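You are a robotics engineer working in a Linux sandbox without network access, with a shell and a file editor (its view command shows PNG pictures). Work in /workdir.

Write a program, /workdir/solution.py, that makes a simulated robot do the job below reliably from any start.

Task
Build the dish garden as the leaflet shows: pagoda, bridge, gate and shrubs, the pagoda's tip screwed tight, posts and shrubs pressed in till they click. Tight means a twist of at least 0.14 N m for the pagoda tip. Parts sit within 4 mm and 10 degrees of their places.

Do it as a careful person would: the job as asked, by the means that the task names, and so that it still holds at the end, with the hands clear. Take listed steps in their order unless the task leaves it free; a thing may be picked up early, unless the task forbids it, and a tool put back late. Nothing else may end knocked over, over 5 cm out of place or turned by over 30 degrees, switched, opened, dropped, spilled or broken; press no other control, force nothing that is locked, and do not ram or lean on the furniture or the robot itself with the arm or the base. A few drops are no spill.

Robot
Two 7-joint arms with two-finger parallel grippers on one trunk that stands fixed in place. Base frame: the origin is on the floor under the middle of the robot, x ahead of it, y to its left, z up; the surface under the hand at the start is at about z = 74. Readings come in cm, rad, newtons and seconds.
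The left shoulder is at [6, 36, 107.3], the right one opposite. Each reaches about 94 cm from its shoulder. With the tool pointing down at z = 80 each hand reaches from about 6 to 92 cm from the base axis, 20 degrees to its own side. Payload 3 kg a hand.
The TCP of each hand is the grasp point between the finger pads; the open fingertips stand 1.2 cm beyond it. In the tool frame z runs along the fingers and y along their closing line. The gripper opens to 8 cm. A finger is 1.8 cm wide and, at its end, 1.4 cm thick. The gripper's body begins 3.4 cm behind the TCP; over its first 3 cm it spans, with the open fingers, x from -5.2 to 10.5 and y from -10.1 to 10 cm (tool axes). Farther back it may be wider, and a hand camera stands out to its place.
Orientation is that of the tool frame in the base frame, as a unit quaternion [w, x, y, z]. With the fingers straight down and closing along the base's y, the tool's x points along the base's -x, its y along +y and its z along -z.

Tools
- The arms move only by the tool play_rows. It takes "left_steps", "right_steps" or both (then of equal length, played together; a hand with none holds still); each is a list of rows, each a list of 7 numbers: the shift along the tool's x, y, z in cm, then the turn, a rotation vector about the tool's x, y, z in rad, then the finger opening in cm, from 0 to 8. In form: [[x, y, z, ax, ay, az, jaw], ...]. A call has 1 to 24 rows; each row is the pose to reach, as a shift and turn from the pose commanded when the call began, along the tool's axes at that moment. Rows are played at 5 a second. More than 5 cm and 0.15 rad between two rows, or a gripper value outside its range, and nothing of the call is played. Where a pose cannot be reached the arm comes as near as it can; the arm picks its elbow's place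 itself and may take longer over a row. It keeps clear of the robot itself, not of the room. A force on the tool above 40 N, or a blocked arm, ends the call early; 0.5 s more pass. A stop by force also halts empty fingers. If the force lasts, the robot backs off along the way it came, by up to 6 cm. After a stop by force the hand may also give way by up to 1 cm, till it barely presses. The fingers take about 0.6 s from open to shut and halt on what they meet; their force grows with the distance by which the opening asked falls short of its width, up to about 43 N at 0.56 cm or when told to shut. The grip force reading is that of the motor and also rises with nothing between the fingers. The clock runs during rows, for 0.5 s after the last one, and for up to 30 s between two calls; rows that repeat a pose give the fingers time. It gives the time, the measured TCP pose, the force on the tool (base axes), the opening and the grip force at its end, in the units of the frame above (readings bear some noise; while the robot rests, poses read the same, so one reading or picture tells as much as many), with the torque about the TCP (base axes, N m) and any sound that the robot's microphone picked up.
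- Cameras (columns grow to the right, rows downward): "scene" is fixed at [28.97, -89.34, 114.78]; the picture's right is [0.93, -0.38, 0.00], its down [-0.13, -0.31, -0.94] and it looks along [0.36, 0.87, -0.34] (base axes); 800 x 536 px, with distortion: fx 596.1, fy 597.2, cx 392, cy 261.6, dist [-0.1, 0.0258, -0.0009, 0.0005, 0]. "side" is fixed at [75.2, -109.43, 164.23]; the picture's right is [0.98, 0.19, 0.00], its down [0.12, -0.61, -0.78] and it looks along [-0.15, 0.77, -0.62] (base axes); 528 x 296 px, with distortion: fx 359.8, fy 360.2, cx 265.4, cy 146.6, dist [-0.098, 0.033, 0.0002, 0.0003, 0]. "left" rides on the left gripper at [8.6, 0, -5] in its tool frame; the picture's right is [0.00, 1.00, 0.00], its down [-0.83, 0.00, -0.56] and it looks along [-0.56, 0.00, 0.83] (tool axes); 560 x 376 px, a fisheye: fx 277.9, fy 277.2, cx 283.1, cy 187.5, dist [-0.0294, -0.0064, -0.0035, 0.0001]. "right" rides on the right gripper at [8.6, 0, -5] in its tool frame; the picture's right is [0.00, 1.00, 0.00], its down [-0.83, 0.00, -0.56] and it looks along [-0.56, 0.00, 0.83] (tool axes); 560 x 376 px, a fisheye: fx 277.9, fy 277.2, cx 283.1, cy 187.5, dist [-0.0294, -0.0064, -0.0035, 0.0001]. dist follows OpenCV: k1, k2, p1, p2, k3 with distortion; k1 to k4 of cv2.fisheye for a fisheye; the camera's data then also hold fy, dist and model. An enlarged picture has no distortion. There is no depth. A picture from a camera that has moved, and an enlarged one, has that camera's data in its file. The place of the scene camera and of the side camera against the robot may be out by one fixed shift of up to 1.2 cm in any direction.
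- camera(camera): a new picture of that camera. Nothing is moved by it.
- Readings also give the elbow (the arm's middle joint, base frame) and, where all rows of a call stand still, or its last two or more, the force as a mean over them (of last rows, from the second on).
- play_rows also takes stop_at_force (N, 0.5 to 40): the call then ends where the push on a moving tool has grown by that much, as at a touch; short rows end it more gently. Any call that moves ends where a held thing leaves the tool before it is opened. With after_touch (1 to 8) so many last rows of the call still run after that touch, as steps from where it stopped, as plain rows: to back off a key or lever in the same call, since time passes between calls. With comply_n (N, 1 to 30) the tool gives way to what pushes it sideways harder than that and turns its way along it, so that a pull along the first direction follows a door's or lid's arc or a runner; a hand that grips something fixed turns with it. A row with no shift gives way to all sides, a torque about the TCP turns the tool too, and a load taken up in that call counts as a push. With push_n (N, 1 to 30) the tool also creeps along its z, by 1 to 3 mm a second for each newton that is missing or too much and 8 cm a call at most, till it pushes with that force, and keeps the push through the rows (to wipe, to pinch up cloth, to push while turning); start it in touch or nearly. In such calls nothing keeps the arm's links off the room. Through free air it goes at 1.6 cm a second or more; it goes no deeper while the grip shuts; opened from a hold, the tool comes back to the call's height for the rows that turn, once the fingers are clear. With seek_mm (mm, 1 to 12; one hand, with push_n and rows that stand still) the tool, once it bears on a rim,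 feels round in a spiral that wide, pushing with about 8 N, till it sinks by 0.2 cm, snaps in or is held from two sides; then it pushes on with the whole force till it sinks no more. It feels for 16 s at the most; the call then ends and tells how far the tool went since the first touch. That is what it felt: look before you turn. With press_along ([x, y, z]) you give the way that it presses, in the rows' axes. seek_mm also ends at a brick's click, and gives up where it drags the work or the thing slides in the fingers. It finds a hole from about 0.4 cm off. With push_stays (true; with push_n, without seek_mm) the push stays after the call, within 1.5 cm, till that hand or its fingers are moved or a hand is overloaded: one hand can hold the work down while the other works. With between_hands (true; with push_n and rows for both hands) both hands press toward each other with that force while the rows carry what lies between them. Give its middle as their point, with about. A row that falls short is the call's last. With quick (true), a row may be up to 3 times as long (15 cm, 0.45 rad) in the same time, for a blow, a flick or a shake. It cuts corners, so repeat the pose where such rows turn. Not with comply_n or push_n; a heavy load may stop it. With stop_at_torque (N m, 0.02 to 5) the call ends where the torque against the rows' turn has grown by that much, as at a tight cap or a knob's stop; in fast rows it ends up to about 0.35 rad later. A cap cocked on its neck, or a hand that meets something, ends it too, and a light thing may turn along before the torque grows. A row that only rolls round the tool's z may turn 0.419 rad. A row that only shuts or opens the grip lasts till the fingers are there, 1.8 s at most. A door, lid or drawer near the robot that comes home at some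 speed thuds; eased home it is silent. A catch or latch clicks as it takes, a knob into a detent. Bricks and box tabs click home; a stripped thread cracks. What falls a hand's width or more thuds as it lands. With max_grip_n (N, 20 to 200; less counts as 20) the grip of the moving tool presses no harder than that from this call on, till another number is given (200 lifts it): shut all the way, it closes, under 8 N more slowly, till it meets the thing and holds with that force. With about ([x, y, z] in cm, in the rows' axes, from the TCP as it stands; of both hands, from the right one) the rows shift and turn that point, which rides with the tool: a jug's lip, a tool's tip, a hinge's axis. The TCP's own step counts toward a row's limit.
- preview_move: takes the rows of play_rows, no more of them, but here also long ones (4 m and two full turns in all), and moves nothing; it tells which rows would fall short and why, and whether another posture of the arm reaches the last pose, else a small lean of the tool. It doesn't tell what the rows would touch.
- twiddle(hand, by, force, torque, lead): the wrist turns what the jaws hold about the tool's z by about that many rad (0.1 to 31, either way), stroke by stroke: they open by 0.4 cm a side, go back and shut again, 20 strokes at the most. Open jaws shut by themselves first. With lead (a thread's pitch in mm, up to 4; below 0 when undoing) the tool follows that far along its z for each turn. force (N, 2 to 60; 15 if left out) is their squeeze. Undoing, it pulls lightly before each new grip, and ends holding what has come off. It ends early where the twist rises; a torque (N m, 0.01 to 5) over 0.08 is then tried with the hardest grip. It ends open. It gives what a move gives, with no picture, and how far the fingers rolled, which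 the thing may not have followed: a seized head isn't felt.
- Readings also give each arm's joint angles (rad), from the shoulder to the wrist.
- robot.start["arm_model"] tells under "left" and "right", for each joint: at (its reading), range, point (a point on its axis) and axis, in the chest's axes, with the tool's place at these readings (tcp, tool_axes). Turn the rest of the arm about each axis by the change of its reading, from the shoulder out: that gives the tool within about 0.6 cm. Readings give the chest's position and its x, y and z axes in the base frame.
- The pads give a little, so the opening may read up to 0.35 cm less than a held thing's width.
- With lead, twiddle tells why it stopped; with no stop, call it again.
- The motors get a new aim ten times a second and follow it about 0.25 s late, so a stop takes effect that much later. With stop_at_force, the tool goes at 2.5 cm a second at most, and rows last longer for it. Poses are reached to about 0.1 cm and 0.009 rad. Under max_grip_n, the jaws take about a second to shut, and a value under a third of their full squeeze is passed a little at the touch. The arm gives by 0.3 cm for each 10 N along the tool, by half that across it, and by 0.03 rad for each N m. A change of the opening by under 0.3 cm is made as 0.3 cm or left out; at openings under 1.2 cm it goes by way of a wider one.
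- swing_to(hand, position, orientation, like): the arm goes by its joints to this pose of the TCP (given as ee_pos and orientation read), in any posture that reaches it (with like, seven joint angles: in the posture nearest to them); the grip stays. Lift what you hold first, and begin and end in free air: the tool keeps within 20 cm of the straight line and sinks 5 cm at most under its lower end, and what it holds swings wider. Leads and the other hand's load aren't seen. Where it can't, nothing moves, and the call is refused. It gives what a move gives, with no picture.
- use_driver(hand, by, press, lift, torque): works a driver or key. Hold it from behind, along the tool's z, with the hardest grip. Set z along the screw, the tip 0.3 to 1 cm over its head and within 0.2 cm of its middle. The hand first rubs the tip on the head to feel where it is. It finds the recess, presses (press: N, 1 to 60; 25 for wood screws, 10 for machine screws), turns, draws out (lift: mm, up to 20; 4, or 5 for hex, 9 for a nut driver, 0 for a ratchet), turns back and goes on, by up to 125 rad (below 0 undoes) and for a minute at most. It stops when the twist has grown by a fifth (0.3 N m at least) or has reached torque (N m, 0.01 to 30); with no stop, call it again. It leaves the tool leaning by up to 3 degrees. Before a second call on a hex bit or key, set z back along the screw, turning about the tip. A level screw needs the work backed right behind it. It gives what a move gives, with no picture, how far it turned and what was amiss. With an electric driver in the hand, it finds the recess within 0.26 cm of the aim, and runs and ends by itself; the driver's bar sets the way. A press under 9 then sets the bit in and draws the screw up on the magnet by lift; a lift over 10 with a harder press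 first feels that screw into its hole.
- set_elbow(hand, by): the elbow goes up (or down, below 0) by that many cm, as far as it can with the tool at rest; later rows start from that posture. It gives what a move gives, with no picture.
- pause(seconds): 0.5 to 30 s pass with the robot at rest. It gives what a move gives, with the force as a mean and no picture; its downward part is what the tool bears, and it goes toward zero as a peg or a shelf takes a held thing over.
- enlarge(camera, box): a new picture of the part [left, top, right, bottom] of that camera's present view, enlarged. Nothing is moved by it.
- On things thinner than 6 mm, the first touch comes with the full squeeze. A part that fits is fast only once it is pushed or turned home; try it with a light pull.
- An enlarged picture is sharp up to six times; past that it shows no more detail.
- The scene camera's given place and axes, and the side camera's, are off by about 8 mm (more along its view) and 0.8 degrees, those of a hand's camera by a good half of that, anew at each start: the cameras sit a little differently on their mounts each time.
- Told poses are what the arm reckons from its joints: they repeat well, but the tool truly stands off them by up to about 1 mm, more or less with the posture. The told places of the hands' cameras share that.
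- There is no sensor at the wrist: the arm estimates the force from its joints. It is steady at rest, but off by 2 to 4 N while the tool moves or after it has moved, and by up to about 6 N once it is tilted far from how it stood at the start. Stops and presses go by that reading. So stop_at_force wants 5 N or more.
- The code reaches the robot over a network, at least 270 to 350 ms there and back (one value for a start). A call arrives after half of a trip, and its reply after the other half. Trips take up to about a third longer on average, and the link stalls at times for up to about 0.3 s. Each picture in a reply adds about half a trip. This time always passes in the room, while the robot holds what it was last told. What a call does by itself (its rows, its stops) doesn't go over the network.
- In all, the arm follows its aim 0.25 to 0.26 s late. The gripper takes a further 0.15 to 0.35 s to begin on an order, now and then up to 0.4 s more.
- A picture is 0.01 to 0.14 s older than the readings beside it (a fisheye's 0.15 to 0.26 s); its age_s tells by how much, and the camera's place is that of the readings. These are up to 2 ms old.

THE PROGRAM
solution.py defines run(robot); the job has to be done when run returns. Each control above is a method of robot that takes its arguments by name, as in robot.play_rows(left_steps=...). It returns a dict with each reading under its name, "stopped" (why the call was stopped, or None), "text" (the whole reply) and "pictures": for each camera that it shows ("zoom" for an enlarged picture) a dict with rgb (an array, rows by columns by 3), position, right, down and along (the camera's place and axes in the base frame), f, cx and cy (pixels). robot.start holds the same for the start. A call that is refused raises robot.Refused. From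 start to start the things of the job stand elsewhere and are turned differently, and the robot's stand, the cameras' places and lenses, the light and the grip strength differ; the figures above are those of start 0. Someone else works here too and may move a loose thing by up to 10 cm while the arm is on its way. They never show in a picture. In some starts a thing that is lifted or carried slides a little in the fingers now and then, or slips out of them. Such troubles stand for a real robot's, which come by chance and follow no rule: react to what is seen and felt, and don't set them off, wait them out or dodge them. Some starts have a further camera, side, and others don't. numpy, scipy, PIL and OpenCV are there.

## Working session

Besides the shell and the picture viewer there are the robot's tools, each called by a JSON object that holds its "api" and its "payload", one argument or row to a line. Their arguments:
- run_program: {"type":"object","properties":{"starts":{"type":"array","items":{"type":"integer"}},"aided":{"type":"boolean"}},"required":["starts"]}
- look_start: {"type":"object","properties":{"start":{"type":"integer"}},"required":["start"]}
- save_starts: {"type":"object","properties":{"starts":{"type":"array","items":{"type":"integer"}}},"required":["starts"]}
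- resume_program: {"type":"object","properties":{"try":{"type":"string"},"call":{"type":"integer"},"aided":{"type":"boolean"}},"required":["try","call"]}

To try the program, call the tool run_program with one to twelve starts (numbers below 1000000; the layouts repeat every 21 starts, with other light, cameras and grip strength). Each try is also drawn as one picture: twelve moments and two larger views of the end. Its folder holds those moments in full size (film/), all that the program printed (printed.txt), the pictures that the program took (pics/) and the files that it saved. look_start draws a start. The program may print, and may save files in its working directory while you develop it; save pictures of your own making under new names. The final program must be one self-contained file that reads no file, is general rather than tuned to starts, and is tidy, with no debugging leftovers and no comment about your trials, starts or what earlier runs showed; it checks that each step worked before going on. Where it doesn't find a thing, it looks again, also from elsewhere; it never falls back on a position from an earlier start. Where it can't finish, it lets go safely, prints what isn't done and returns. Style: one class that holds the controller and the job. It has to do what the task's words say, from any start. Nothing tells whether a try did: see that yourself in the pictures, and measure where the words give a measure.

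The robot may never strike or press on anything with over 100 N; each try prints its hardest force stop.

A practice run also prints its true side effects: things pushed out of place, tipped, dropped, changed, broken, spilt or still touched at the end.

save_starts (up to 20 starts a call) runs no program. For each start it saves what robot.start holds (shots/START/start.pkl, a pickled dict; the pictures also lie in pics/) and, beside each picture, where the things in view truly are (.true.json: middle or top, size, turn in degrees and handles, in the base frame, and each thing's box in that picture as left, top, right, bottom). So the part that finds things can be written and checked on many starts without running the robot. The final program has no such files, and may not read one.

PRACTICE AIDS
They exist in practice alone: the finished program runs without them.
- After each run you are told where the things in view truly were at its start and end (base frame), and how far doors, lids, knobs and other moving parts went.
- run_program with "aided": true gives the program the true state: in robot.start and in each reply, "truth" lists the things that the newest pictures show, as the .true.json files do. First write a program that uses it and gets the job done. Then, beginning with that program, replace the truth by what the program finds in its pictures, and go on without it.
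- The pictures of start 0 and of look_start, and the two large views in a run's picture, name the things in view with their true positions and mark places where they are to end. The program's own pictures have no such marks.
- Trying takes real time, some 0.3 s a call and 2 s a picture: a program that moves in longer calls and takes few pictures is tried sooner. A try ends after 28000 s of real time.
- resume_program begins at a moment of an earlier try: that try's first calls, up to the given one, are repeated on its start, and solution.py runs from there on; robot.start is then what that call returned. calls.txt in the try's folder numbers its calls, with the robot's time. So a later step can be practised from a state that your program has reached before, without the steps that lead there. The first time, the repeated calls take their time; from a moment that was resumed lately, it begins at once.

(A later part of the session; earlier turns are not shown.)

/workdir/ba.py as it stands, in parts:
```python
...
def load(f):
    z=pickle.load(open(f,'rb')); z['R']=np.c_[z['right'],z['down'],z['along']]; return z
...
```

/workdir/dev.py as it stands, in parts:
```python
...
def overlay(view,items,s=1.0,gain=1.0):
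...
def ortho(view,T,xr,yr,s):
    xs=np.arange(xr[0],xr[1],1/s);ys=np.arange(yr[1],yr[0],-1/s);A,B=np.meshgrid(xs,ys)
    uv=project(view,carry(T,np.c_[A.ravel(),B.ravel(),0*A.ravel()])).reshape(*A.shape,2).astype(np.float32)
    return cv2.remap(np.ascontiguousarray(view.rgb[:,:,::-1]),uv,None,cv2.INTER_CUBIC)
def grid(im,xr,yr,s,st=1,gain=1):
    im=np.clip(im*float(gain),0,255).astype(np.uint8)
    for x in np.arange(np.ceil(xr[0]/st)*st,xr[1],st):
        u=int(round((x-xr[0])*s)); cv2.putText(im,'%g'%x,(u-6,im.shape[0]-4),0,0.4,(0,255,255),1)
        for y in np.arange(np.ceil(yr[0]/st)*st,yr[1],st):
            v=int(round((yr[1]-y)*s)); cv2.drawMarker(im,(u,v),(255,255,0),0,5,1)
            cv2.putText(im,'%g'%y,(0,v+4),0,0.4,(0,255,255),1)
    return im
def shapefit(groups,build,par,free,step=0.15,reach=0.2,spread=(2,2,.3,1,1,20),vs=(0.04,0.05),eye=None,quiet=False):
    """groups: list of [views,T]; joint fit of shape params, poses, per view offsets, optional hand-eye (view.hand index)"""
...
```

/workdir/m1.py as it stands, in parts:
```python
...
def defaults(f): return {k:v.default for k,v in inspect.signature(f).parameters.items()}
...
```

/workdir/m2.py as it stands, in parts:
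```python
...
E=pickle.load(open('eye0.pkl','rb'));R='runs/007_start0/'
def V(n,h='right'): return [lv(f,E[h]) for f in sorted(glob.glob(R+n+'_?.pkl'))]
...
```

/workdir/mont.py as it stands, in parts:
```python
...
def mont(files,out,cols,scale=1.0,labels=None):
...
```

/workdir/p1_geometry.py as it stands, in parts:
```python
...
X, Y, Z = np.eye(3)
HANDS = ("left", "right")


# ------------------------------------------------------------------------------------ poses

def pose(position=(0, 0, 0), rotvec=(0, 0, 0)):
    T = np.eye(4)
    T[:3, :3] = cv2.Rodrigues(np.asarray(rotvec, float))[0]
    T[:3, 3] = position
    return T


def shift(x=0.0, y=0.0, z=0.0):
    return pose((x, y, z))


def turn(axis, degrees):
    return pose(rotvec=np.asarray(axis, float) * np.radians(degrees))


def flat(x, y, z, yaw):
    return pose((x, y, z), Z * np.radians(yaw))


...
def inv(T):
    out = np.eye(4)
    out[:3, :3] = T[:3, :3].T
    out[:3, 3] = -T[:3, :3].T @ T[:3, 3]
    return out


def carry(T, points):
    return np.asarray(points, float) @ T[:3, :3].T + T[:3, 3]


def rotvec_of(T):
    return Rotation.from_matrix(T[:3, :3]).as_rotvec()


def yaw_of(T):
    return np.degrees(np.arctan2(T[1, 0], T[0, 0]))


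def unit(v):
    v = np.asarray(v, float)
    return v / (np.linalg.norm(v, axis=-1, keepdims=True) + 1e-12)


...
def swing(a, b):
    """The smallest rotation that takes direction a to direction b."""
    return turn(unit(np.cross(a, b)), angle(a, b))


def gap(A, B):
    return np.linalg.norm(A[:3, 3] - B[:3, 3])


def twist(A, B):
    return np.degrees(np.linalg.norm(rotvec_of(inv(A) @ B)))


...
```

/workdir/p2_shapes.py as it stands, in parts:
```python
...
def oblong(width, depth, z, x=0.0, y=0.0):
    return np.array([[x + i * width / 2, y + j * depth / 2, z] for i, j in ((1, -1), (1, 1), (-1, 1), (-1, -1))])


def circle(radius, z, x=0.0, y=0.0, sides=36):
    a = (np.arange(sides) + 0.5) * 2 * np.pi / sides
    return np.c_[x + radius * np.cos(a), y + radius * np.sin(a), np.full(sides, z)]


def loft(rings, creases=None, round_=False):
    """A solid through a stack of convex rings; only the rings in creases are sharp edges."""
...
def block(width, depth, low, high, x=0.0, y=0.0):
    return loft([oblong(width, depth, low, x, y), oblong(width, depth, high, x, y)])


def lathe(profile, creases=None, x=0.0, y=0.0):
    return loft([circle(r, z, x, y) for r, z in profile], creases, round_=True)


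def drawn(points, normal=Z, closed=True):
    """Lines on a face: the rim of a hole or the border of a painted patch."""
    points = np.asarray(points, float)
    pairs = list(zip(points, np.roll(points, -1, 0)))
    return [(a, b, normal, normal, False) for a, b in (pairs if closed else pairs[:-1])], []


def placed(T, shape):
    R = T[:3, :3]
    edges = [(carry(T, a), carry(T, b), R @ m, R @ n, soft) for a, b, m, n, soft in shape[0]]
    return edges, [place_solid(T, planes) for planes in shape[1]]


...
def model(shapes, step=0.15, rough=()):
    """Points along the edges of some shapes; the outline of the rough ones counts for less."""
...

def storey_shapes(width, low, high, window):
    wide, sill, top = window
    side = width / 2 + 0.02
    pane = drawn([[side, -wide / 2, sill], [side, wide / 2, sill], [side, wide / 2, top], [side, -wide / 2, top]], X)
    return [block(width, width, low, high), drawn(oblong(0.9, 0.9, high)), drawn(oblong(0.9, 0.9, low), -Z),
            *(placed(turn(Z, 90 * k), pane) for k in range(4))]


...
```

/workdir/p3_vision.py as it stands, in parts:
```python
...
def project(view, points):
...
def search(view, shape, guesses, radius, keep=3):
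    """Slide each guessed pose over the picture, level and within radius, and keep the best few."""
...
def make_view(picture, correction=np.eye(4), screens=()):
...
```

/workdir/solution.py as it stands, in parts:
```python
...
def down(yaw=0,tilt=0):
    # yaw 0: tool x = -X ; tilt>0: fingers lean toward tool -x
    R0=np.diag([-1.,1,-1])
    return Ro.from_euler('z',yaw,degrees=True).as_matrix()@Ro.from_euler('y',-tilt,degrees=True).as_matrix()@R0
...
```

View /workdir/v/a.png

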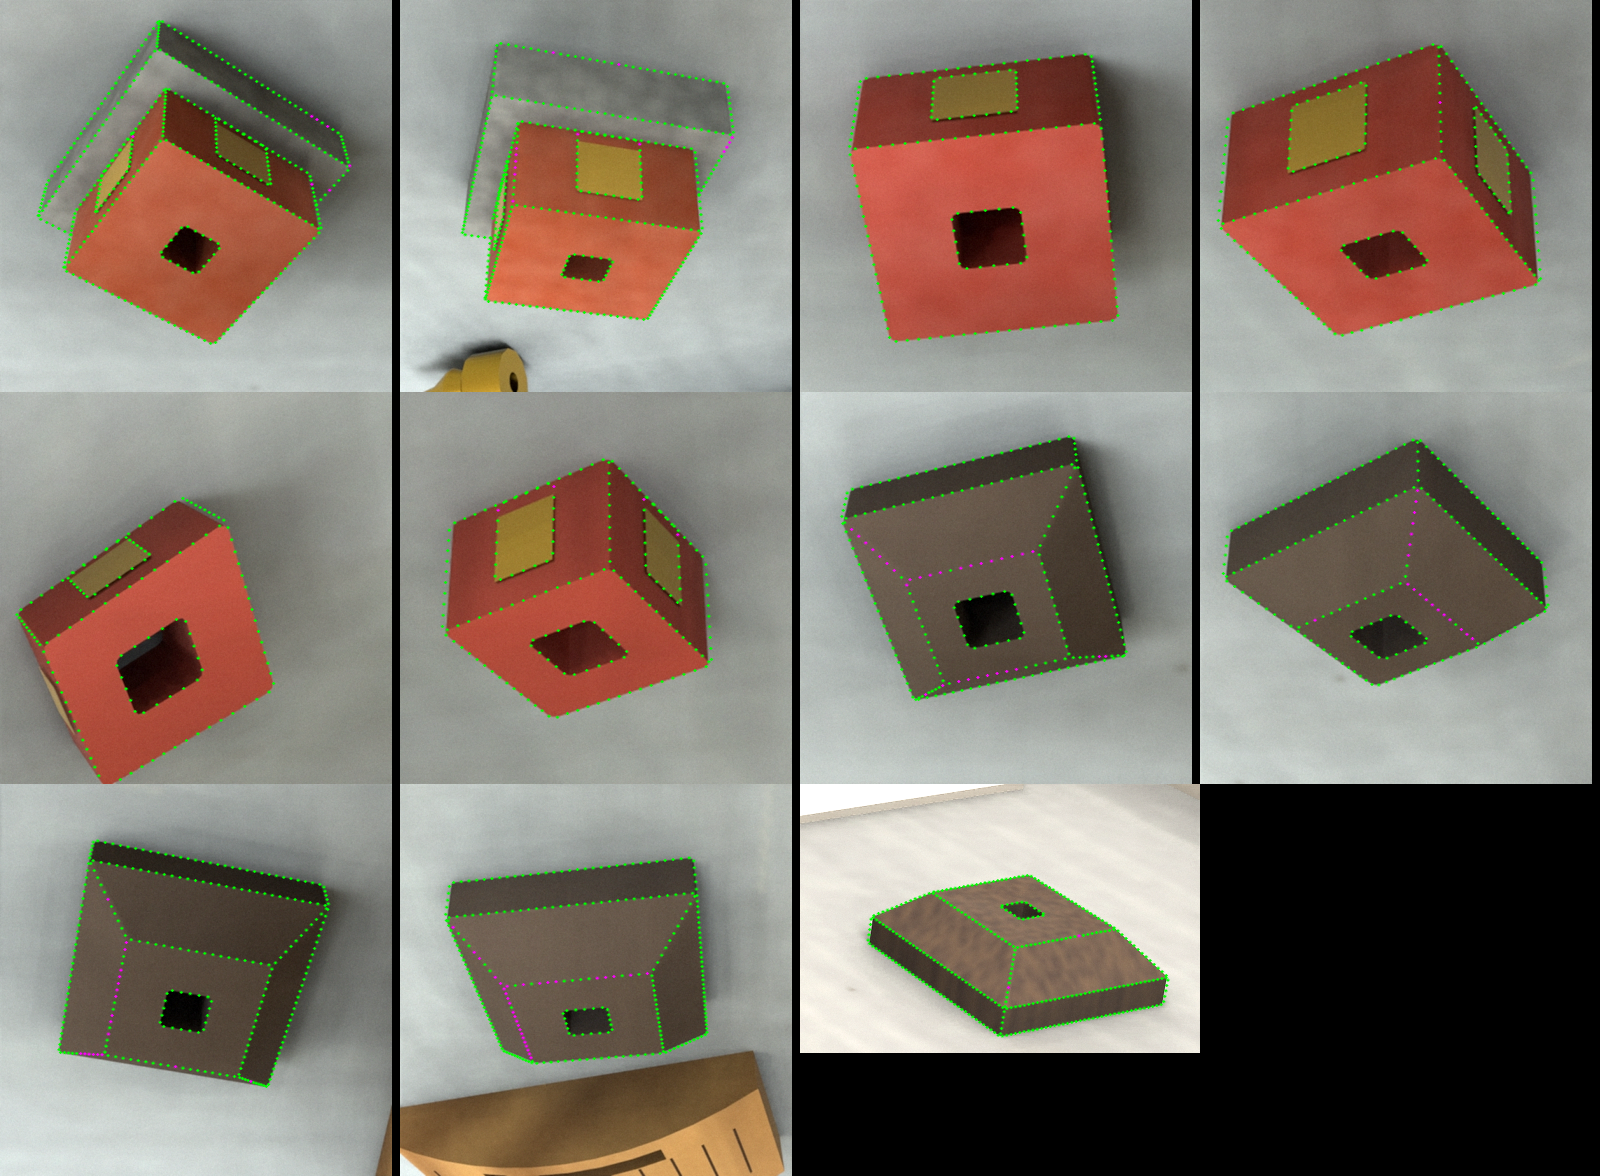

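```bash
cd /workdir
cat > m3.py <<'E'
from m2 import *
up=turn(X,90)
ims=[]
def o(v,T,xr,yr,s,st=1,g=1.6): ims.append(grid(ortho(v,T,xr,yr,s),xr,yr,s,st,g))
o(V('railing','left')[2],flat(66,28.2,76,-97)@shift(0,.25,0)@up,(-4.5,4.5),(-.5,4.5),70,.5)
o(lv('runs/004_start0/S_bridge_deck.pkl'),flat(48.2,-19.2,74,177)@shift(0,2.5,0)@up,(-6.3,6.3),(-1,4),50,1,1)
o(V('bridge_deck')[0],flat(47.7,-20.8,76.3,177),(-6,6),(-3.4,3.4),52)
o(V('red_shrub','left')[0],flat(56.6,41.1,76.3,-32),(-4,4),(-2.3,2.3),78,.5,2)
o(V('post','left')[1],flat(59.5,32.5,76,-40)@up,(-2,2),(-.5,8.3),40,1,2); ims[-1]=np.hstack([ims[-1],cv2.resize(cv2.imread('runs/004_start0/S_gate_post.png')[30:480,300:520],(172,ims[-1].shape[0]))])
o(V('rack','left')[0],flat(66.7,33.65,76,-97),(-13,13),(-12,12),15,2)
mont(ims,'v/a.png',3)
E
python3 m3.py
```

```text
(no output)
```

View /workdir/v/a.png

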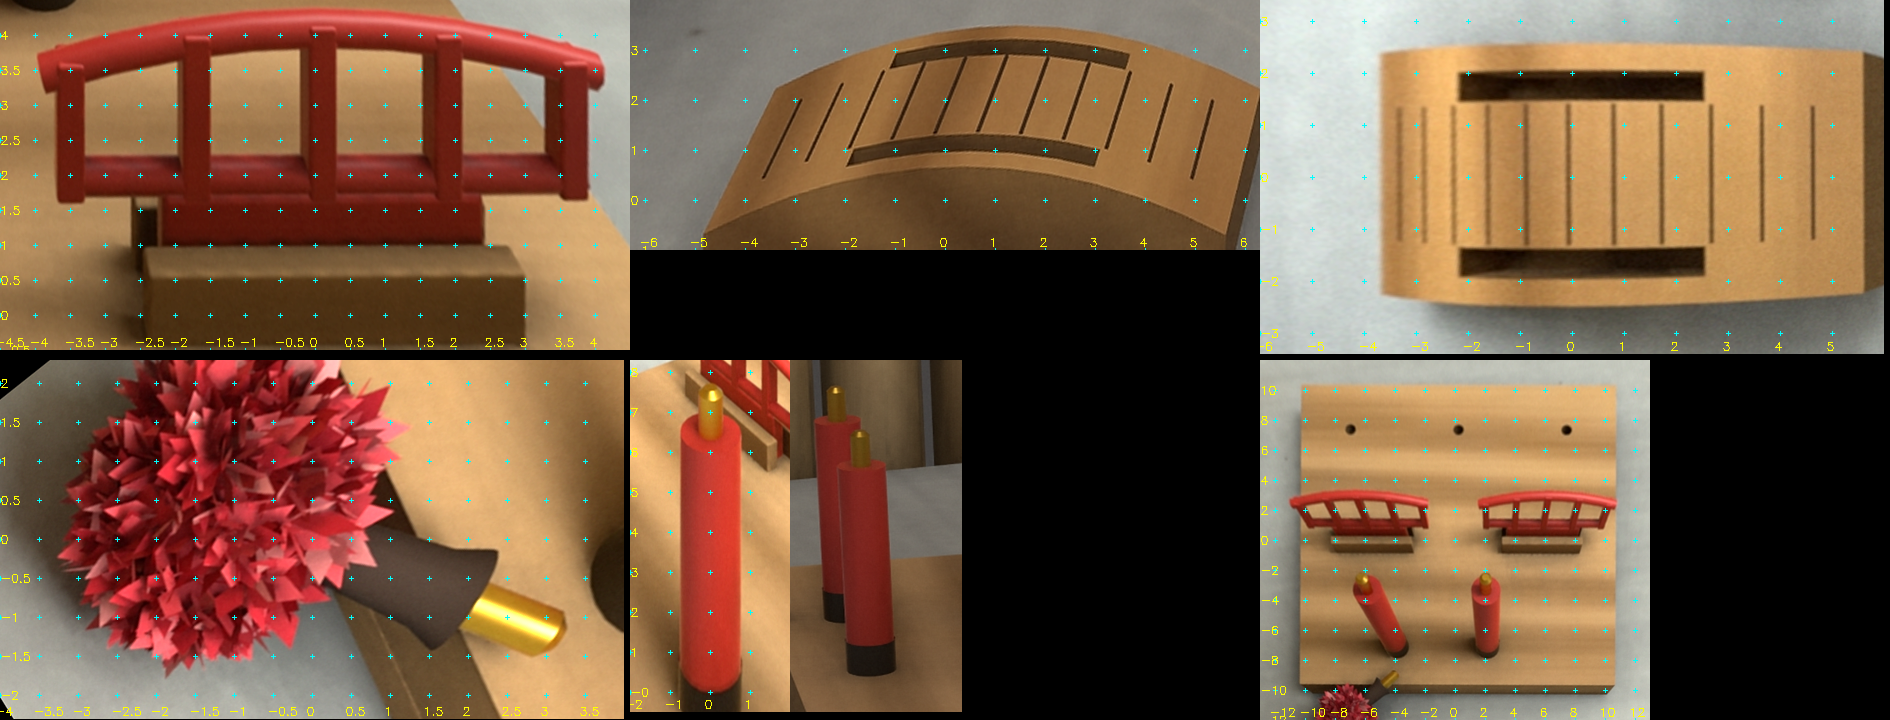

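```bash
cd /workdir; cat > m3.py <<'E'
from m2 import *
def deck(L=10,W=5,e=1.0,H=2.4,sl=4.9,sy=1.7,sw=.56,sp=.85,q=0.):
    top=lambda x:H-(H-e)*((1-q)*(2*x/L)**2+q*(2*x/L)**4)
    xs=np.linspace(L/2,-L/2,15);ring=np.array([[-L/2,0,0],[L/2,0,0],*([x,0,top(x)] for x in xs)])
    S=[loft([ring+[0,y,0] for y in(W/2,-W/2)],round_=True)]
    for x in(-L/2,L/2): S.append(drawn([[x,-W/2,0],[x,W/2,0],[x,W/2,e],[x,-W/2,e]],X*np.sign(x)))
    xs=np.linspace(-sl/2,sl/2,7)
    for y in(-sy,sy): S.append(drawn([[x,y-sw/2,top(x)] for x in xs]+[[x,y+sw/2,top(x)] for x in xs[::-1]]))
    return S
def lintel(L=10.4,W=2,H=1.4,d=3.1,r=.33): return [block(W,L,0,H)]+[drawn(circle(r,H,0,y,16)) for y in(-d,d)]
def railing(tw=4.5,tt=.4,l0=1.65,l1=2.0,lt=.4,sp=1.8,uw=.36,ut=.44,u0=1.6,top=3.78,sag=.6,r=.23,L=3.9):
    arch=lambda x:top-sag*(x/3.9)**2
    S=[block(tw,tt,1.0,l0),block(4*sp,lt,l0,l1)]+[block(uw,ut,u0,arch(k*sp),k*sp) for k in range(-2,3)]
    S.append(loft([circle(r,0,sides=12)[:,[2,0,1]]+[x,0,arch(x)] for x in np.linspace(-L,L,7)],(0,6),True))
    return S
def post(fr=.74,fh=.8,r=.7,H=6.7,pr=.25,top=7.7,ch=.1):
    return [lathe([(fr,0),(fr,fh)]),lathe([(r,fh),(r,H)]),lathe([(pr,H),(pr,top-.2),(pr-ch,top)],(0,2))]
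def shrub(pr=.26,pl=1.2,ch=.1,fr=.7,r1=.56,r2=.49,r3=.47):
    return [lathe([(pr-ch,-pl),(pr,-pl+.18),(pr,0)],(0,2)),lathe([(fr,0),(r1,.35),(r2,.8),(r3,1.3)],(0,))]
def tip(r=1.1,h=1.5,b=.3,n=.45,r1=.72,z1=2.0,r2=.6,r3=.22,r4=.08,H=3.6):
    return [loft([circle(r,0,sides=12),circle(r,h,sides=12)],round_=True),drawn(circle(b,0,sides=16),-Z),lathe([(n,h),(r1,z1),(r2,2.3),(r3,2.8),(r4,H)],())]
def rack(w=21,d=20,h=2,hx=7.2,hy=7.4,r=.35): return [block(w,d,0,h)]+[drawn(circle(r,h,x,hy,12)) for x in(-hx,0,hx)]
ims=[]
def do(vs,f,T,spread=(2,2,.1,.1,.1,20),fix=(),n=2,step=.15,alt=None,**p):
    print(f.__name__);P={**defaults(f),**p};m=model(f(**P),step)
    if alt: T=max((fit(vs,m,t,spread) for t in search(vs[0],m,alt,1.5,6)),key=lambda r:r[1])[0]
    G=[[vs,T]];par,m,_=shapefit(G,f,P,[k for k in P if k not in fix],step,.2,spread)
    ims.extend(overlay(v,[(m,G[0][1])],392/v.rgb.shape[0],1.5) [:,:500] for v in vs[:n]); return G[0][1]
if __name__=='__main__':
    do(V('bridge_deck'),deck,flat(47.7,-20.8,74,177),n=1)
    do(V('railing','left'),railing,flat(66,28.2,76,-97),(2,2,.01,2,2,5),step=.1,n=3)
    do(V('post','left'),post,flat(59.5,32.5,76,0),(2,2,.1,2,2,0),n=1)
    do(V('red_shrub','left'),shrub,None,(2,2,1,20,20,20),step=.08,alt=[flat(56.6,41.1,76.3,y)@turn(Y,-98)@shift(z=-2) for y in range(-70,-30,5)],n=1)
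    do(V('green_shrub','left'),shrub,None,(2,2,1,20,20,20),step=.08,alt=[flat(90.1,25,75.9,y)@turn(Y,-90)@shift(z=-2) for y in range(0,360,10)],n=1)
    T=do(V('rack','left'),rack,flat(66.7,33.65,74,-97),step=.4,n=1)
    for p in [(59.5,32.5,76),(60.3,38.5,76),(66,28.2,76),(67.4,39.1,76)]: print(carry(inv(T),p))
    do([lv('runs/004_start0/S_pagoda_tip.pkl')],tip,None,(2,2,2,20,20,20),step=.08,alt=[flat(71.7,-24.6,75.1,y)@turn(Y,90)@shift(z=-1.8) for y in range(-20,20,10)],fix=('H',))
    do([lv('runs/004_start0/S_gate_lintel.pkl')],lintel,None,(2,2,2,1,1,20),alt=[flat(49.2,-1.4,74,164)],fix=('L','W','H'))
    mont(ims,'v/a.png',4)
E
python3 m3.py
```

```text
deck
{'L': 10.011, 'W': 5.018, 'e': 1.084, 'H': 2.395, 'sl': 4.771, 'sy': 1.704, 'sw': 0.563, 'sp': 0.85, 'q': 0.006} share 1.00 med 0.11
  pose [ 47.653 -20.822  74.058] [  0.015   0.113 177.211]
  view rms [0.018 0.008 0.016 0.006 0.009 0.004]
railing
{'tw': 4.611, 'tt': 0.57, 'l0': 1.77, 'l1': 1.886, 'lt': 0.472, 'sp': 1.805, 'uw': 0.386, 'ut': 0.435, 'u0': 1.598, 'top': 3.92, 'sag': 0.56, 'r': 0.239, 'L': 4.052} share 0.93 med 0.46
  pose [65.929 28.092 75.998] [ -0.648   0.574 -97.246]
  view rms [0.012 0.016 0.021 0.009 0.011 0.008]
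post
{'fr': 0.766, 'fh': 0.978, 'r': 0.743, 'H': 6.63, 'pr': 0.297, 'top': 7.746, 'ch': 0.136} share 0.99 med 0.16
  pose [59.412 32.402 75.996] [-0.097  0.085  0.   ]
  view rms [0.011 0.023 0.006 0.015 0.006 0.003]
shrub
{'pr': 0.296, 'pl': 1.076, 'ch': 0.005, 'fr': 0.651, 'r1': 0.521, 'r2': 0.465, 'r3': 0.528} share 0.98 med 0.21
  pose [57.536 39.462 76.645] [-47.159 -90.895 -45.163]
  view rms [0.007 0.017 0.003 0.01  0.004 0.001]
shrub
{'pr': 0.3, 'pl': 1.206, 'ch': 0.133, 'fr': 0.655, 'r1': 0.518, 'r2': 0.47, 'r3': 0.49} share 0.97 med 0.29
  pose [88.184 24.43  75.894] [-112.167    3.097 -107.646]
  view rms [0.004 0.014 0.007 0.005 0.002 0.001]
rack
{'w': 21.066, 'd': 20.44, 'h': 1.919, 'hx': 7.228, 'hy': 7.28, 'r': 0.322} share 0.94 med 0.15
  pose [66.868 33.434 74.026] [ -0.028  -0.016 -97.225]
  view rms [0.012 0.021 0.003 0.022 0.011 0.001]
[ 1.854 -7.192  1.972]
[-4.199 -7.153  1.975]
[ 5.302 -0.203  1.971]
[-5.687 -0.185  1.977]
tip
{'r': 1.101, 'h': 1.301, 'b': 0.337, 'n': 0.458, 'r1': 0.774, 'z1': 2.065, 'r2': 0.654, 'r3': 0.297, 'r4': 0.092} share 0.98 med 0.15
  pose [ 69.613 -24.877  75.227] [10.964 89.553 12.001]
  view rms [0. 0. 0. 0. 0. 0.]
lintel
{'d': 3.1, 'r': 0.363} share 1.00 med 0.10
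  pose [49.23  -0.949 73.682] [ -0.112   0.247 163.414]
  view rms [0. 0. 0. 0. 0. 0.]
```

View /workdir/v/a.png

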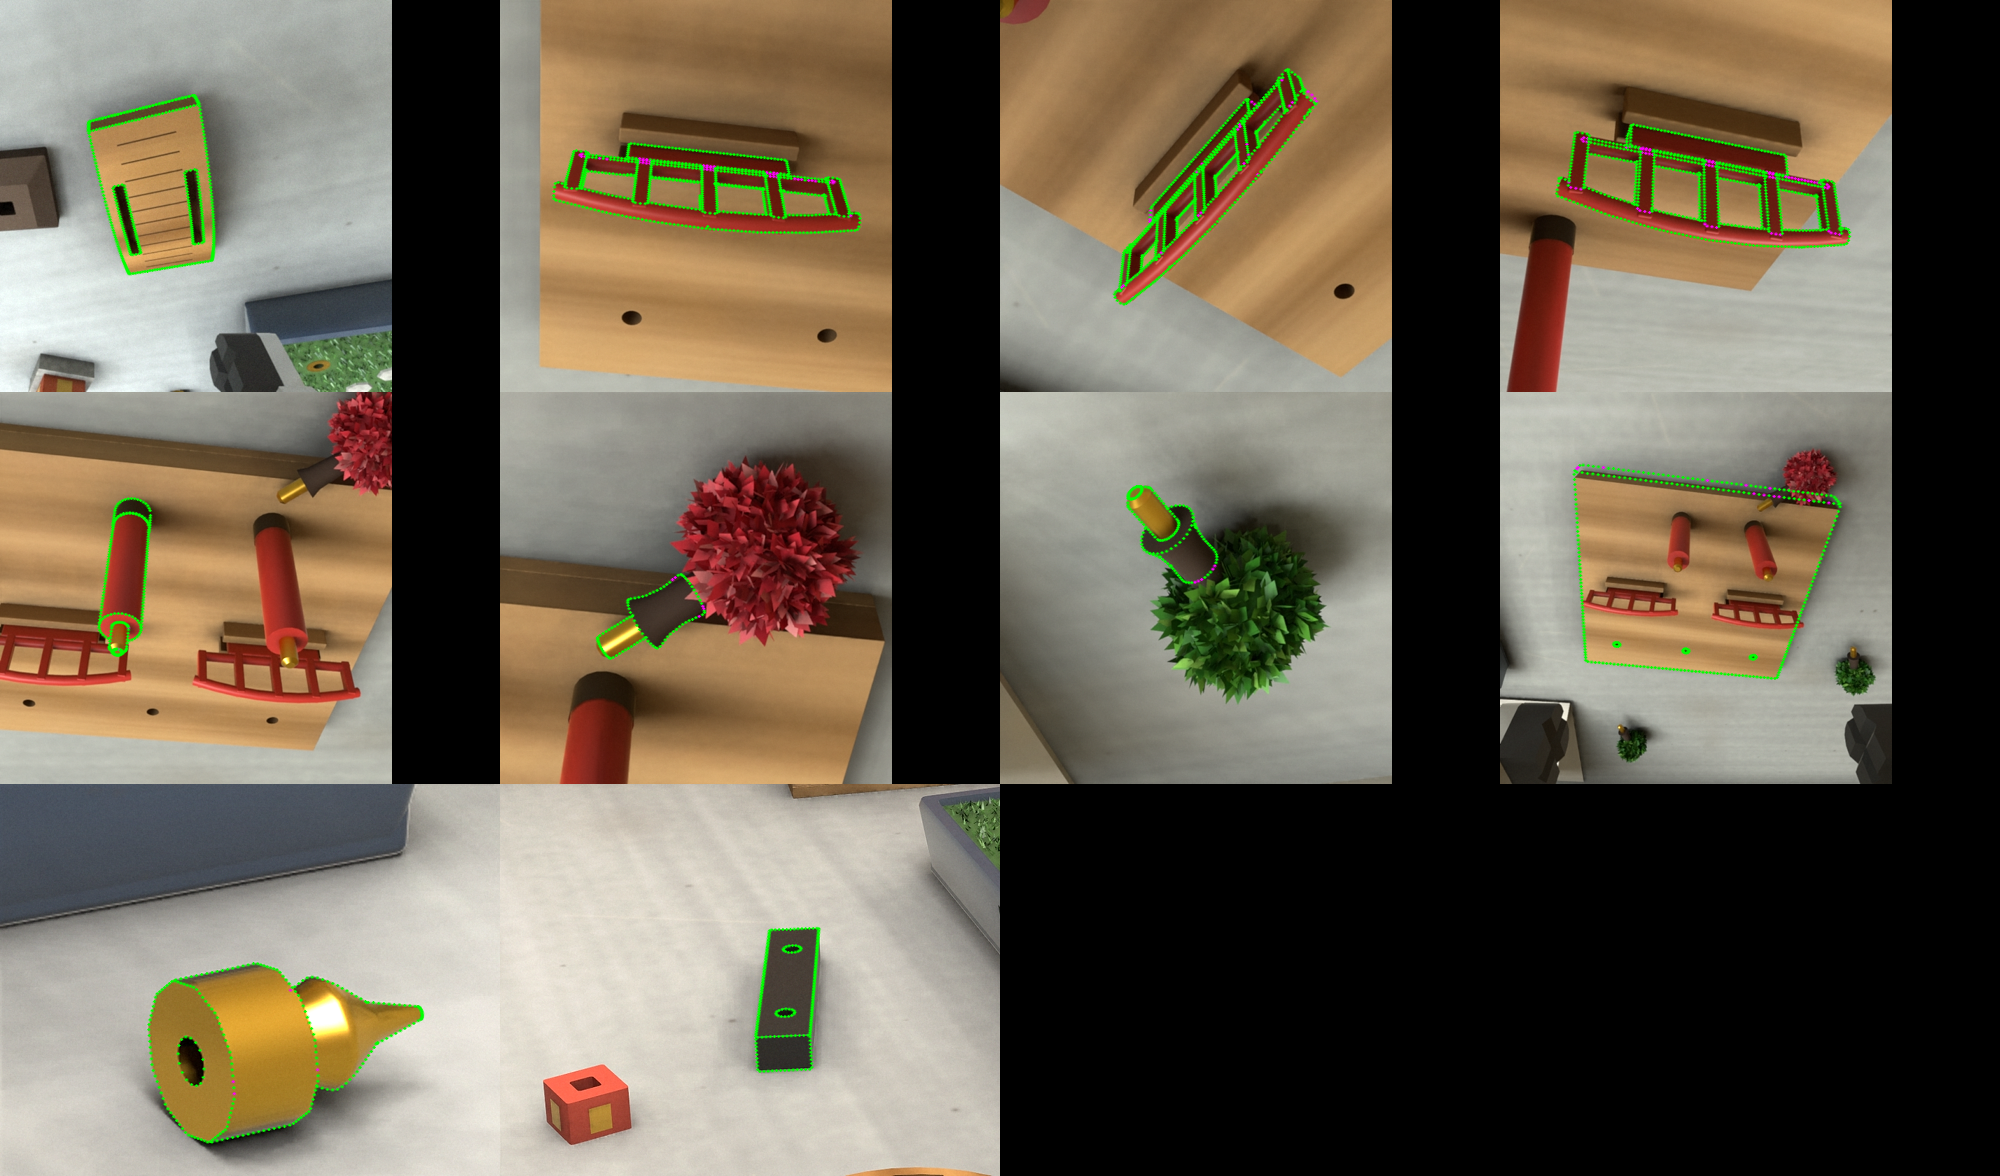

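```bash
cd /workdir
cat > m4.py <<'E'
from m2 import *
import json
from scipy.optimize import least_squares
def lp(f,corr=np.eye(4)):
    z=json.load(open(f+'.json'));z['rgb']=cv2.imread(f+'.png')[:,:,::-1];return make_view(z,corr)
a=lp('runs/003_start0/pics/001_zoom');b=lp('runs/003_start0/pics/005_zoom',E['right'])
def corners(x):
    T=flat(x[0],x[1],74.3,x[2])@turn(X,x[3]);return carry(T,[[-x[4]/2,x[5],0],[x[4]/2,x[5],0],[x[4]/2,0,0],[-x[4]/2,0,0]])
def r(x):
    C=corners(x);return np.r_[(project(a,C+x[6:9])-[[304,42],[628,115],[382,523],[143,330]]).ravel(),(project(b,C[[2,3,0]])-[[53,192],[483,221],[470,519]]).ravel(),x[6:9]]
s=least_squares(r,[82,0,-90,50,37,30,0,0,0]);print(s.x,s.fun)
def leaf(w=s.x[4],l=s.x[5],el=s.x[3],m=1.0,y0=1.0,y1=s.x[5]-3.3):
    T=shift(z=.3)@turn(X,el);S=[block(w,l,-.3,0,0,l/2)]
    for k in range(5): x=(w/2-m)*(k/2-1);S.append(drawn([[x,y0,0],[x,y1,0]],closed=False))
    for k in range(4): y=y0+(y1-y0)*k/3;S.append(drawn([[-w/2+m,y,0],[w/2-m,y,0]],closed=False))
    return [placed(T,q) for q in S]
vs=[b]+[lv(f,E['right']) for f in sorted(glob.glob('runs/006_start0/D_*.pkl'))]+[a]
G=[[vs[:-1],flat(s.x[0],s.x[1],74,s.x[2])]]
par,m,_=shapefit(G,leaf,defaults(leaf),list(defaults(leaf)),.6,.5,(2,2,.05,.05,.05,5))
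ims=[overlay(b,[(m,G[0][1])]),grid(ortho(b,G[0][1]@shift(z=.3)@turn(X,par['el']),(-21,21),(-2,33),15),(-21,21),(-2,33),15,2)]
for st in (0,11,15,19):
    d=pickle.load(open(f'shots/{st}/start.pkl','rb'));v=make_view(d['pictures']['side'])
    ims.append(grid(ortho(v,shift(z=74),(20,120),(-75,75),3.7),(20,120),(-75,75),3.7,10))
cv2.imwrite('v/a.png',np.hstack([cv2.copyMakeBorder(i,0,560-i.shape[0],0,0,0) for i in ims[1:]]))
E
python3 m4.py
```

```text
[ 82.868  -2.981 -94.734  60.211  42.104  30.323  -0.091  -0.543  -0.366] [-0.165 -0.994  0.275  1.558 -0.028 -0.043 -0.215 -1.3    0.649 -0.618 -1.5   -0.374  0.739  1.105 -0.091 -0.543 -0.366]
{'w': 42.253, 'l': 30.152, 'el': 60.167, 'm': 1.081, 'y0': 0.829, 'y1': 27.172} share 0.91 med 0.18
  pose [82.82  -2.99  74.094] [  0.029   0.025 -94.838]
  view rms [0.013 0.016 0.015 0.023 0.015 0.016]
```

View /workdir/v/a.png

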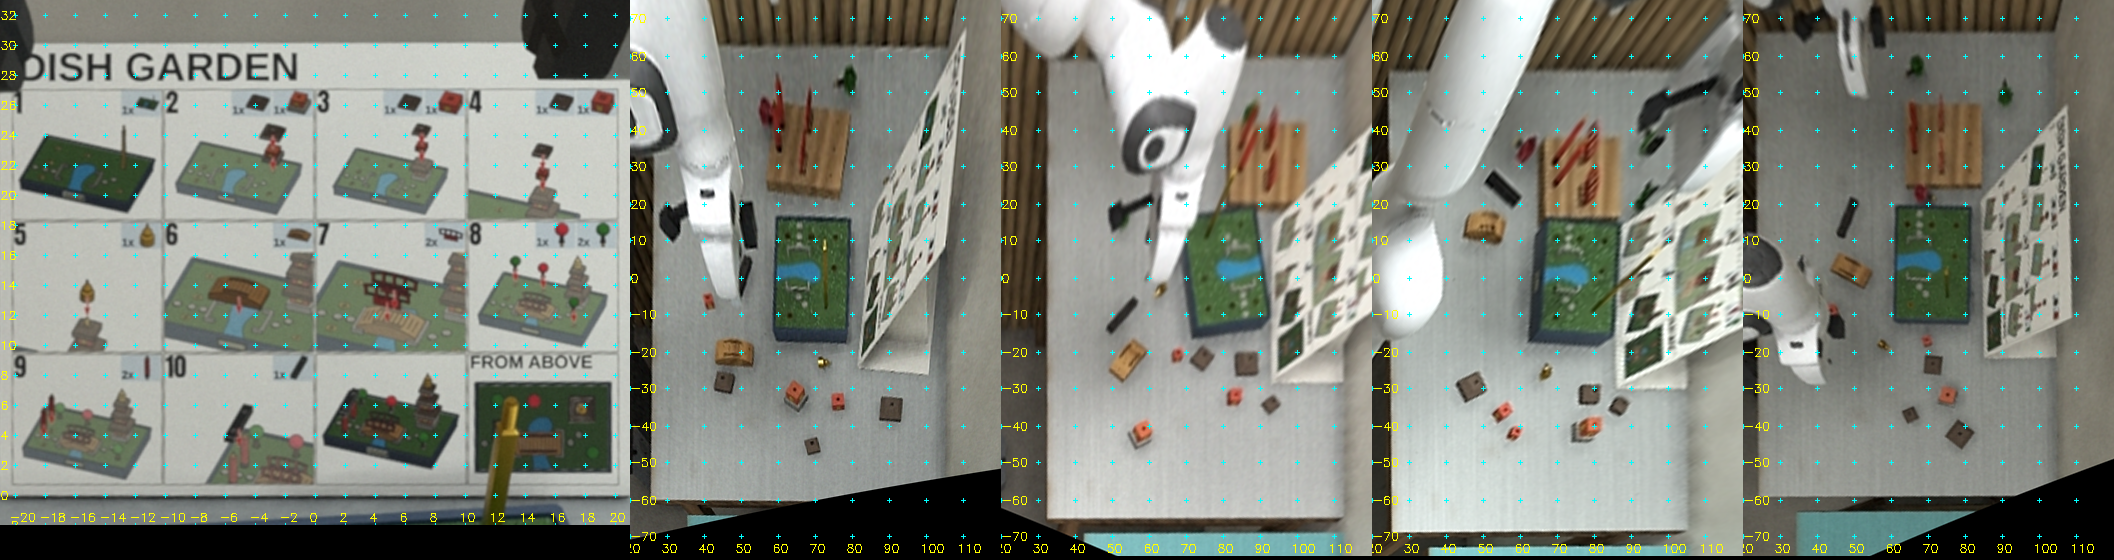

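```bash
cd /workdir
python3 - <<'E'
s=open('p2_shapes.py').read()
s=s[:s.index('def storey_shapes')]
s+='''def storey_shapes(width, low, high):
    side, half = width / 2 + 0.02, 0.175 * width
    sill, top = low + 0.15 * (high - low), low + 0.75 * (high - low)
    pane = drawn([[side, -half, sill], [side, half, sill], [side, half, top], [side, -half, top]], X)
    return [block(width, width, low, high), drawn(oblong(0.88, 0.88, high)), drawn(oblong(0.88, 0.88, low), -Z),
            *(placed(turn(Z, 90 * k), pane) for k in range(4))]


def plinth_shapes():
    return [block(4.8, 4.8, 0, 1.4), drawn(oblong(0.88, 0.88, 0), -Z), *storey_shapes(3.6, 1.4, 3.4)]


def roof_shapes(width, ridge, height):
    rings = [oblong(width, width, 0), oblong(width, width, 0.9), oblong(ridge, ridge, height)]
    return [loft(rings), drawn(oblong(0.88, 0.88, height)), drawn(oblong(0.88, 0.88, 0), -Z)]


def tip_shapes():
    onion = [(0.46, 1.3), (0.77, 2.05), (0.65, 2.3), (0.3, 2.8), (0.09, 3.6)]
    return [lathe([(1.085, 0), (1.085, 1.3)]), drawn(circle(0.337, 0, sides=16), -Z), lathe(onion, ())]


def deck_shapes():
    def top(x):
        return 2.4 - 1.32 * (x / 5) ** 2
    side = np.array([[-5, 0, 0], [5, 0, 0], *([x, 0, top(x)] for x in np.linspace(5, -5, 15))])
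    span = np.linspace(-2.385, 2.385, 7)
    ends = [drawn([[x, -2.5, 0], [x, 2.5, 0], [x, 2.5, 1.08], [x, -2.5, 1.08]], X * np.sign(x)) for x in (-5, 5)]
    slots = [drawn([[x, y - 0.28, top(x)] for x in span] + [[x, y + 0.28, top(x)] for x in span[::-1]])
             for y in (-1.7, 1.7)]
    return [loft([side + [0, y, 0] for y in (2.5, -2.5)], round_=True), *ends, *slots]


def railing_shapes():
    def arch(x):
        return 3.92 - 0.56 * (x / 3.9) ** 2
    def rail(radius, points):
        return loft([circle(radius, 0, sides=12)[:, [2, 0, 1]] + p for p in points], (0, len(points) - 1), True)
    return [block(4.6, 0.45, 0, 1.7), rail(0.22, [[-3.6, 0, 1.83], [3.6, 0, 1.83]]),
            rail(0.24, [[x, 0, arch(x)] for x in np.linspace(-4.05, 4.05, 7)]),
            *(block(0.38, 0.44, 1.6, arch(x), x) for x in (-3.6, -1.8, 0, 1.8, 3.6))]


def post_shapes():
    return [lathe([(0.26, -1.2), (0.4, -1.03), (0.4, 0)], (0, 2)), lathe([(0.765, 0), (0.765, 1.0)]),
            lathe([(0.745, 1.0), (0.745, 6.63)]), lathe([(0.3, 6.63), (0.3, 7.53), (0.16, 7.73)], (0, 2))]


def shrub_shapes():
    return [lathe([(0.17, -1.2), (0.3, -1.02), (0.3, 0)], (0, 2)),
            lathe([(0.655, 0), (0.52, 0.35), (0.47, 0.8), (0.48, 1.3)], (0,))]


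def crown_shapes():
    return [lathe([(1.9 * np.sin(a), 3.1 - 1.9 * np.cos(a)) for a in np.radians(np.arange(15, 180, 15))], ())]


def lintel_shapes():
    holes = [drawn(circle(0.363, z, x, sides=16), n) for x in (-3.1, 3.1) for z, n in ((0, -Z), (1.4, Z))]
    return [block(10.4, 2.0, 0, 1.4), *holes]


def dish_shapes():
    shapes = [drawn(oblong(29.82, 19.82, 3.56)), drawn(oblong(28.6, 18.6, 3.56))]
    for spots, radii in ((SHRUB_SOCKETS, (0.75, 0.313)), (POST_SOCKETS, (0.85, 0.426))):
        shapes += [drawn(circle(r, LAWN, x, y, 20)) for x, y in spots for r in radii]
    for i in (-1, 1):
        shapes.append(block(0.45, 6.15, LAWN, LAWN + 0.65, BRIDGE[0] + i * 5.36, BRIDGE[1]))
        shapes += [block(1.48, 0.45, LAWN, LAWN + 0.65, BRIDGE[0] + i * 4.4, BRIDGE[1] + j * 2.85) for j in (-1, 1)]
    stud = [(0.293, 15.54), (0.293, ROD_TOP - 0.1), (0.2, ROD_TOP)]
    return shapes + [block(0.74, 0.74, LAWN, 15.34, *ROD), lathe(stud, (2,), *ROD)]


def leaflet_shapes():
    lines = [drawn([[x, 0.83, 0], [x, 27.17, 0]], closed=False) for x in np.linspace(-20.04, 20.04, 5)]
    lines += [drawn([[-20.04, y, 0], [20.04, y, 0]], closed=False) for y in np.linspace(0.83, 27.17, 4)]
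    return [placed(LEAFLET_FACE, shape) for shape in (block(42.2, 30.15, -0.3, 0, y=15.075), *lines)]


def rack_shapes():
    return [block(21.05, 20.4, 0, 1.95), *(drawn(circle(0.32, 1.95, x, 7.28, 12)) for x in (-7.23, 0, 7.23))]


'''
open('p2_shapes.py','w').write(s)
s=open('p1_geometry.py').read()
s=s.replace('''HANDS = ("left", "right")
''','''HANDS = ("left", "right")
TABLE = 74.0

# The dish in its own frame: x runs toward the pagoda's end, y away from the name plate.
LAWN, ROD_TOP = 3.3, 16.92
ROD, BRIDGE = (8.5, 4.0), (-1.0, -3.5)
SHRUB_SOCKETS = ((-2.0, 5.8), (-10.0, 6.0), (10.8, -5.5))
POST_SOCKETS = ((-10.0, -0.4), (-10.0, -6.6))
''')
s+='''DOWN = turn(Y, 180)
LEAFLET_FACE = shift(z=0.35) @ turn(X, 60.1)


'''
open('p1_geometry.py','w').write(s)
E
cat > p4_arm.py <<'E'
# ------------------------------------------------------------------------------------- arms

def make_arm(data, chest):
    points = np.array(data["point"]) + chest
    axes = unit(data["axis"])
    tool = np.eye(4)
    tool[:3, :3] = Rotation.from_matrix(np.array(data["tool_axes"]).T).as_matrix()
    tool[:3, 3] = np.array(data["tcp"]) + chest
    cross = np.array([np.cross(np.eye(3), a) for a in axes])
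    low, high = np.array(data["range"]).T
    return SimpleNamespace(points=points, axes=axes, cross=cross, tool=tool, at=np.array(data["at"]),
                           low=low, high=high, shoulder=points[0], sign=np.sign(axes[0, 2]))


def forward(arm, joints):
    """Tool poses and Jacobians (metres and rad) for rows of joint angles."""
    R, p = np.tile(np.eye(3), (len(joints), 1, 1)), np.zeros((len(joints), 3))
    axes, points = [], []
    for k, change in enumerate((joints - arm.at).T[:, :, None, None]):
        axes.append(R @ arm.axes[k])
        points.append(R @ arm.points[k] + p)
        R = R @ (np.eye(3) + np.sin(change) * arm.cross[k] + (1 - np.cos(change)) * (arm.cross[k] @ arm.cross[k]))
        p = points[-1] - R @ arm.points[k]
    T = np.tile(np.eye(4), (len(joints), 1, 1))
    T[:, :3, :3], T[:, :3, 3] = R @ arm.tool[:3, :3], R @ arm.tool[:3, 3] + p
    axes, points = np.stack(axes, 1), np.stack(points, 1)
    J = np.concatenate([np.cross(axes, T[:, None, :3, 3] - points) / 100, axes], 2)
    return T, J.transpose(0, 2, 1)


def solve(arm, targets, joints, rounds, rest=None):
    """Damped least squares from the given joints. Returns them and how far each pose is missed (cm)."""
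    for count in range(rounds + 1):
        T, J = forward(arm, joints)
        error = np.c_[(targets[:, :3, 3] - T[:, :3, 3]) / 100,
                      Rotation.from_matrix(targets[:, :3, :3] @ T[:, :3, :3].transpose(0, 2, 1)).as_rotvec()]
        if count == rounds:
            return joints, np.linalg.norm(error * np.repeat([100, 30], 3), axis=1)
        pull = 0 * joints if rest is None or count > rounds - 6 else 0.3 * (rest - joints) * [0, 0, 1, 0, 0.5, 0, 0]
        error = error - (J @ pull[..., None])[..., 0]
        Jt = J.transpose(0, 2, 1)
        step = pull + (Jt @ np.linalg.solve(J @ Jt + 2e-4 * np.eye(6), error[..., None]))[..., 0]
        step /= np.maximum(1, np.abs(step).max(1, keepdims=True) / 0.35)
        joints = np.clip(joints + step, arm.low, arm.high)
        joints[:, 3] = np.maximum(joints[:, 3], 0.5)


def bearing(arm, point):
    return np.degrees(np.arctan2(point[1] - arm.shoulder[1], point[0] - arm.shoulder[0]))


def lean_and_spin(arm, T):
    """A tool pose as a lean away from straight down and a spin that lies within the wrist's range."""
    lean = swing(-Z, T[:3, 2])
    middle = bearing(arm, T[:3, 3]) + 45 * arm.sign
    return rotvec_of(lean), middle + (yaw_of(inv(lean) @ T @ inv(DOWN)) - middle + 180) % 360 - 180


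def natural(arm, targets):
    """The elbow-up posture for each tool pose, and how awkward it is (inf where out of reach)."""
    targets = np.array(targets)
    heading = np.radians([bearing(arm, T[:3, 3]) for T in targets])
    spin = np.radians([lean_and_spin(arm, T)[1] for T in targets])
    rest = np.tile([0, 0.5, 0, 1.8, 0, 0.9, 0], (len(targets), 1))
    rest[:, 0], rest[:, 6] = arm.sign * heading, arm.sign * (heading - spin)
    joints, miss = solve(arm, targets, np.clip(rest, arm.low, arm.high), 22, rest)
    room = np.minimum(joints - arm.low, arm.high - joints)[:, [0, 1, 2, 4, 5, 6]].min(1)
    cost = (2 * np.maximum(0, 0.45 - joints[:, 5]) * (1 + 4 * np.abs(joints[:, 4])) + 0.5 * joints[:, 4] ** 2
            + 2 * np.maximum(0, 0.85 - joints[:, 3]) + 4 * np.maximum(0, 0.35 - room))
    return joints, np.where((miss < 0.1) & (room > 0.06) & (np.abs(joints[:, 4]) < 1.7), cost, np.inf)


def route(arm, start, end, step=4.0):
    """Poses from start to end, with the wrist spinning the way round that its range allows."""
    (lean_a, spin_a), (lean_b, spin_b) = lean_and_spin(arm, start), lean_and_spin(arm, end)
    if twist(start, end) < 25:
        spin_b = spin_a + (spin_b - spin_a + 180) % 360 - 180
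    rotation = np.linalg.norm(lean_b - lean_a) + abs(np.radians(spin_b - spin_a))
    count = int(np.ceil(max(gap(start, end) / step, rotation / 0.13, 1e-6)))
    return [pose(start[:3, 3] + (end[:3, 3] - start[:3, 3]) * s, lean_a + (lean_b - lean_a) * s)
            @ turn(Z, spin_a + (spin_b - spin_a) * s) @ DOWN for s in np.arange(1, count + 1) / count]


def tool_at(point, spin=0.0, tilt=0.0):
    """A tool pose; with tilt above zero the fingers lean away from the camera, which comes down."""
    return flat(*point, spin) @ turn(Y, -tilt) @ DOWN


E
cat > build.py <<'E'
import glob,sys
s=''.join(open(f).read() for f in sorted(glob.glob('/workdir/p[0-9]_*.py')))
for f in sys.argv[1:]: s+='\n\n'+open(f).read()
open('/workdir/solution.py','w').write(s.rstrip()+'\n')
E
cat > x_kin.py <<'E'
import pickle
def run(robot):
    st=robot.start; last=st
    arms={h:make_arm(st['arm_model'][h],np.array(st['chest position'])) for h in HANDS}
    def T(h):
        t=np.eye(4);q=last[h+'_orientation'];t[:3,:3]=Rotation.from_quat([*q[1:],q[0]]).as_matrix();t[:3,3]=last[h+'_ee_pos'];return t
    log=[]
    def go(h,goal):
        nonlocal last
        path=route(arms[h],T(h),goal); q=np.array([last[h+'_joint angles']]);q0=q.copy()
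        for P in path: q,m=solve(arms[h],P[None],q,3)
        for i in range(0,len(path),22):
            b=inv(T(h));rows=[[*map(float,(b@P)[:3,3]),*map(float,rotvec_of(b@P)),8.] for P in path[i:i+22]]
            last=robot.play_rows(**{h+'_steps':rows+[rows[-1]]})
        n,c=natural(arms[h],[goal]);log.append((h,q0,path,last[h+'_joint angles']))
        np.set_printoptions(suppress=True,precision=2,linewidth=200)
        print(h[0],goal[:3,3],'err %.2f %.2f'%(gap(T(h),goal),twist(T(h),goal)),np.array(last[h+'_joint angles']),'sim',q[0]-last[h+'_joint angles'],'nat',n[0]-last[h+'_joint angles'],c.round(1))
    go('left',tool_at((45,38,108)))
    for a in [((45,-30,85),0,0),((45,-30,85),170,0),((75,-45,85),-80,0),((92,-40,85),-5,30),((88,-45,85),30,25),((60,-30,95),90,0),((74,-10,100),180,-42),((74,-10,100),90,-42),((52,-5,95),90,45),((55,-25,85),-90,-45),((55,-25,85),90,30),((55,-30,105),0,0)]:
        go('right',tool_at(*a))
    go('right',tool_at((45,-38,108)))
    for a in [((52,5,95),-90,45),((60,25,95),-180,0),((65,-15,97),-45,10),((90,40,88),0,35),((55,30,105),0,0)]:
        go('left',tool_at(*a))
    pickle.dump((arms,log),open('kin.pkl','wb'))
E
python3 build.py x_kin.py
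```

```text
(no output)
```

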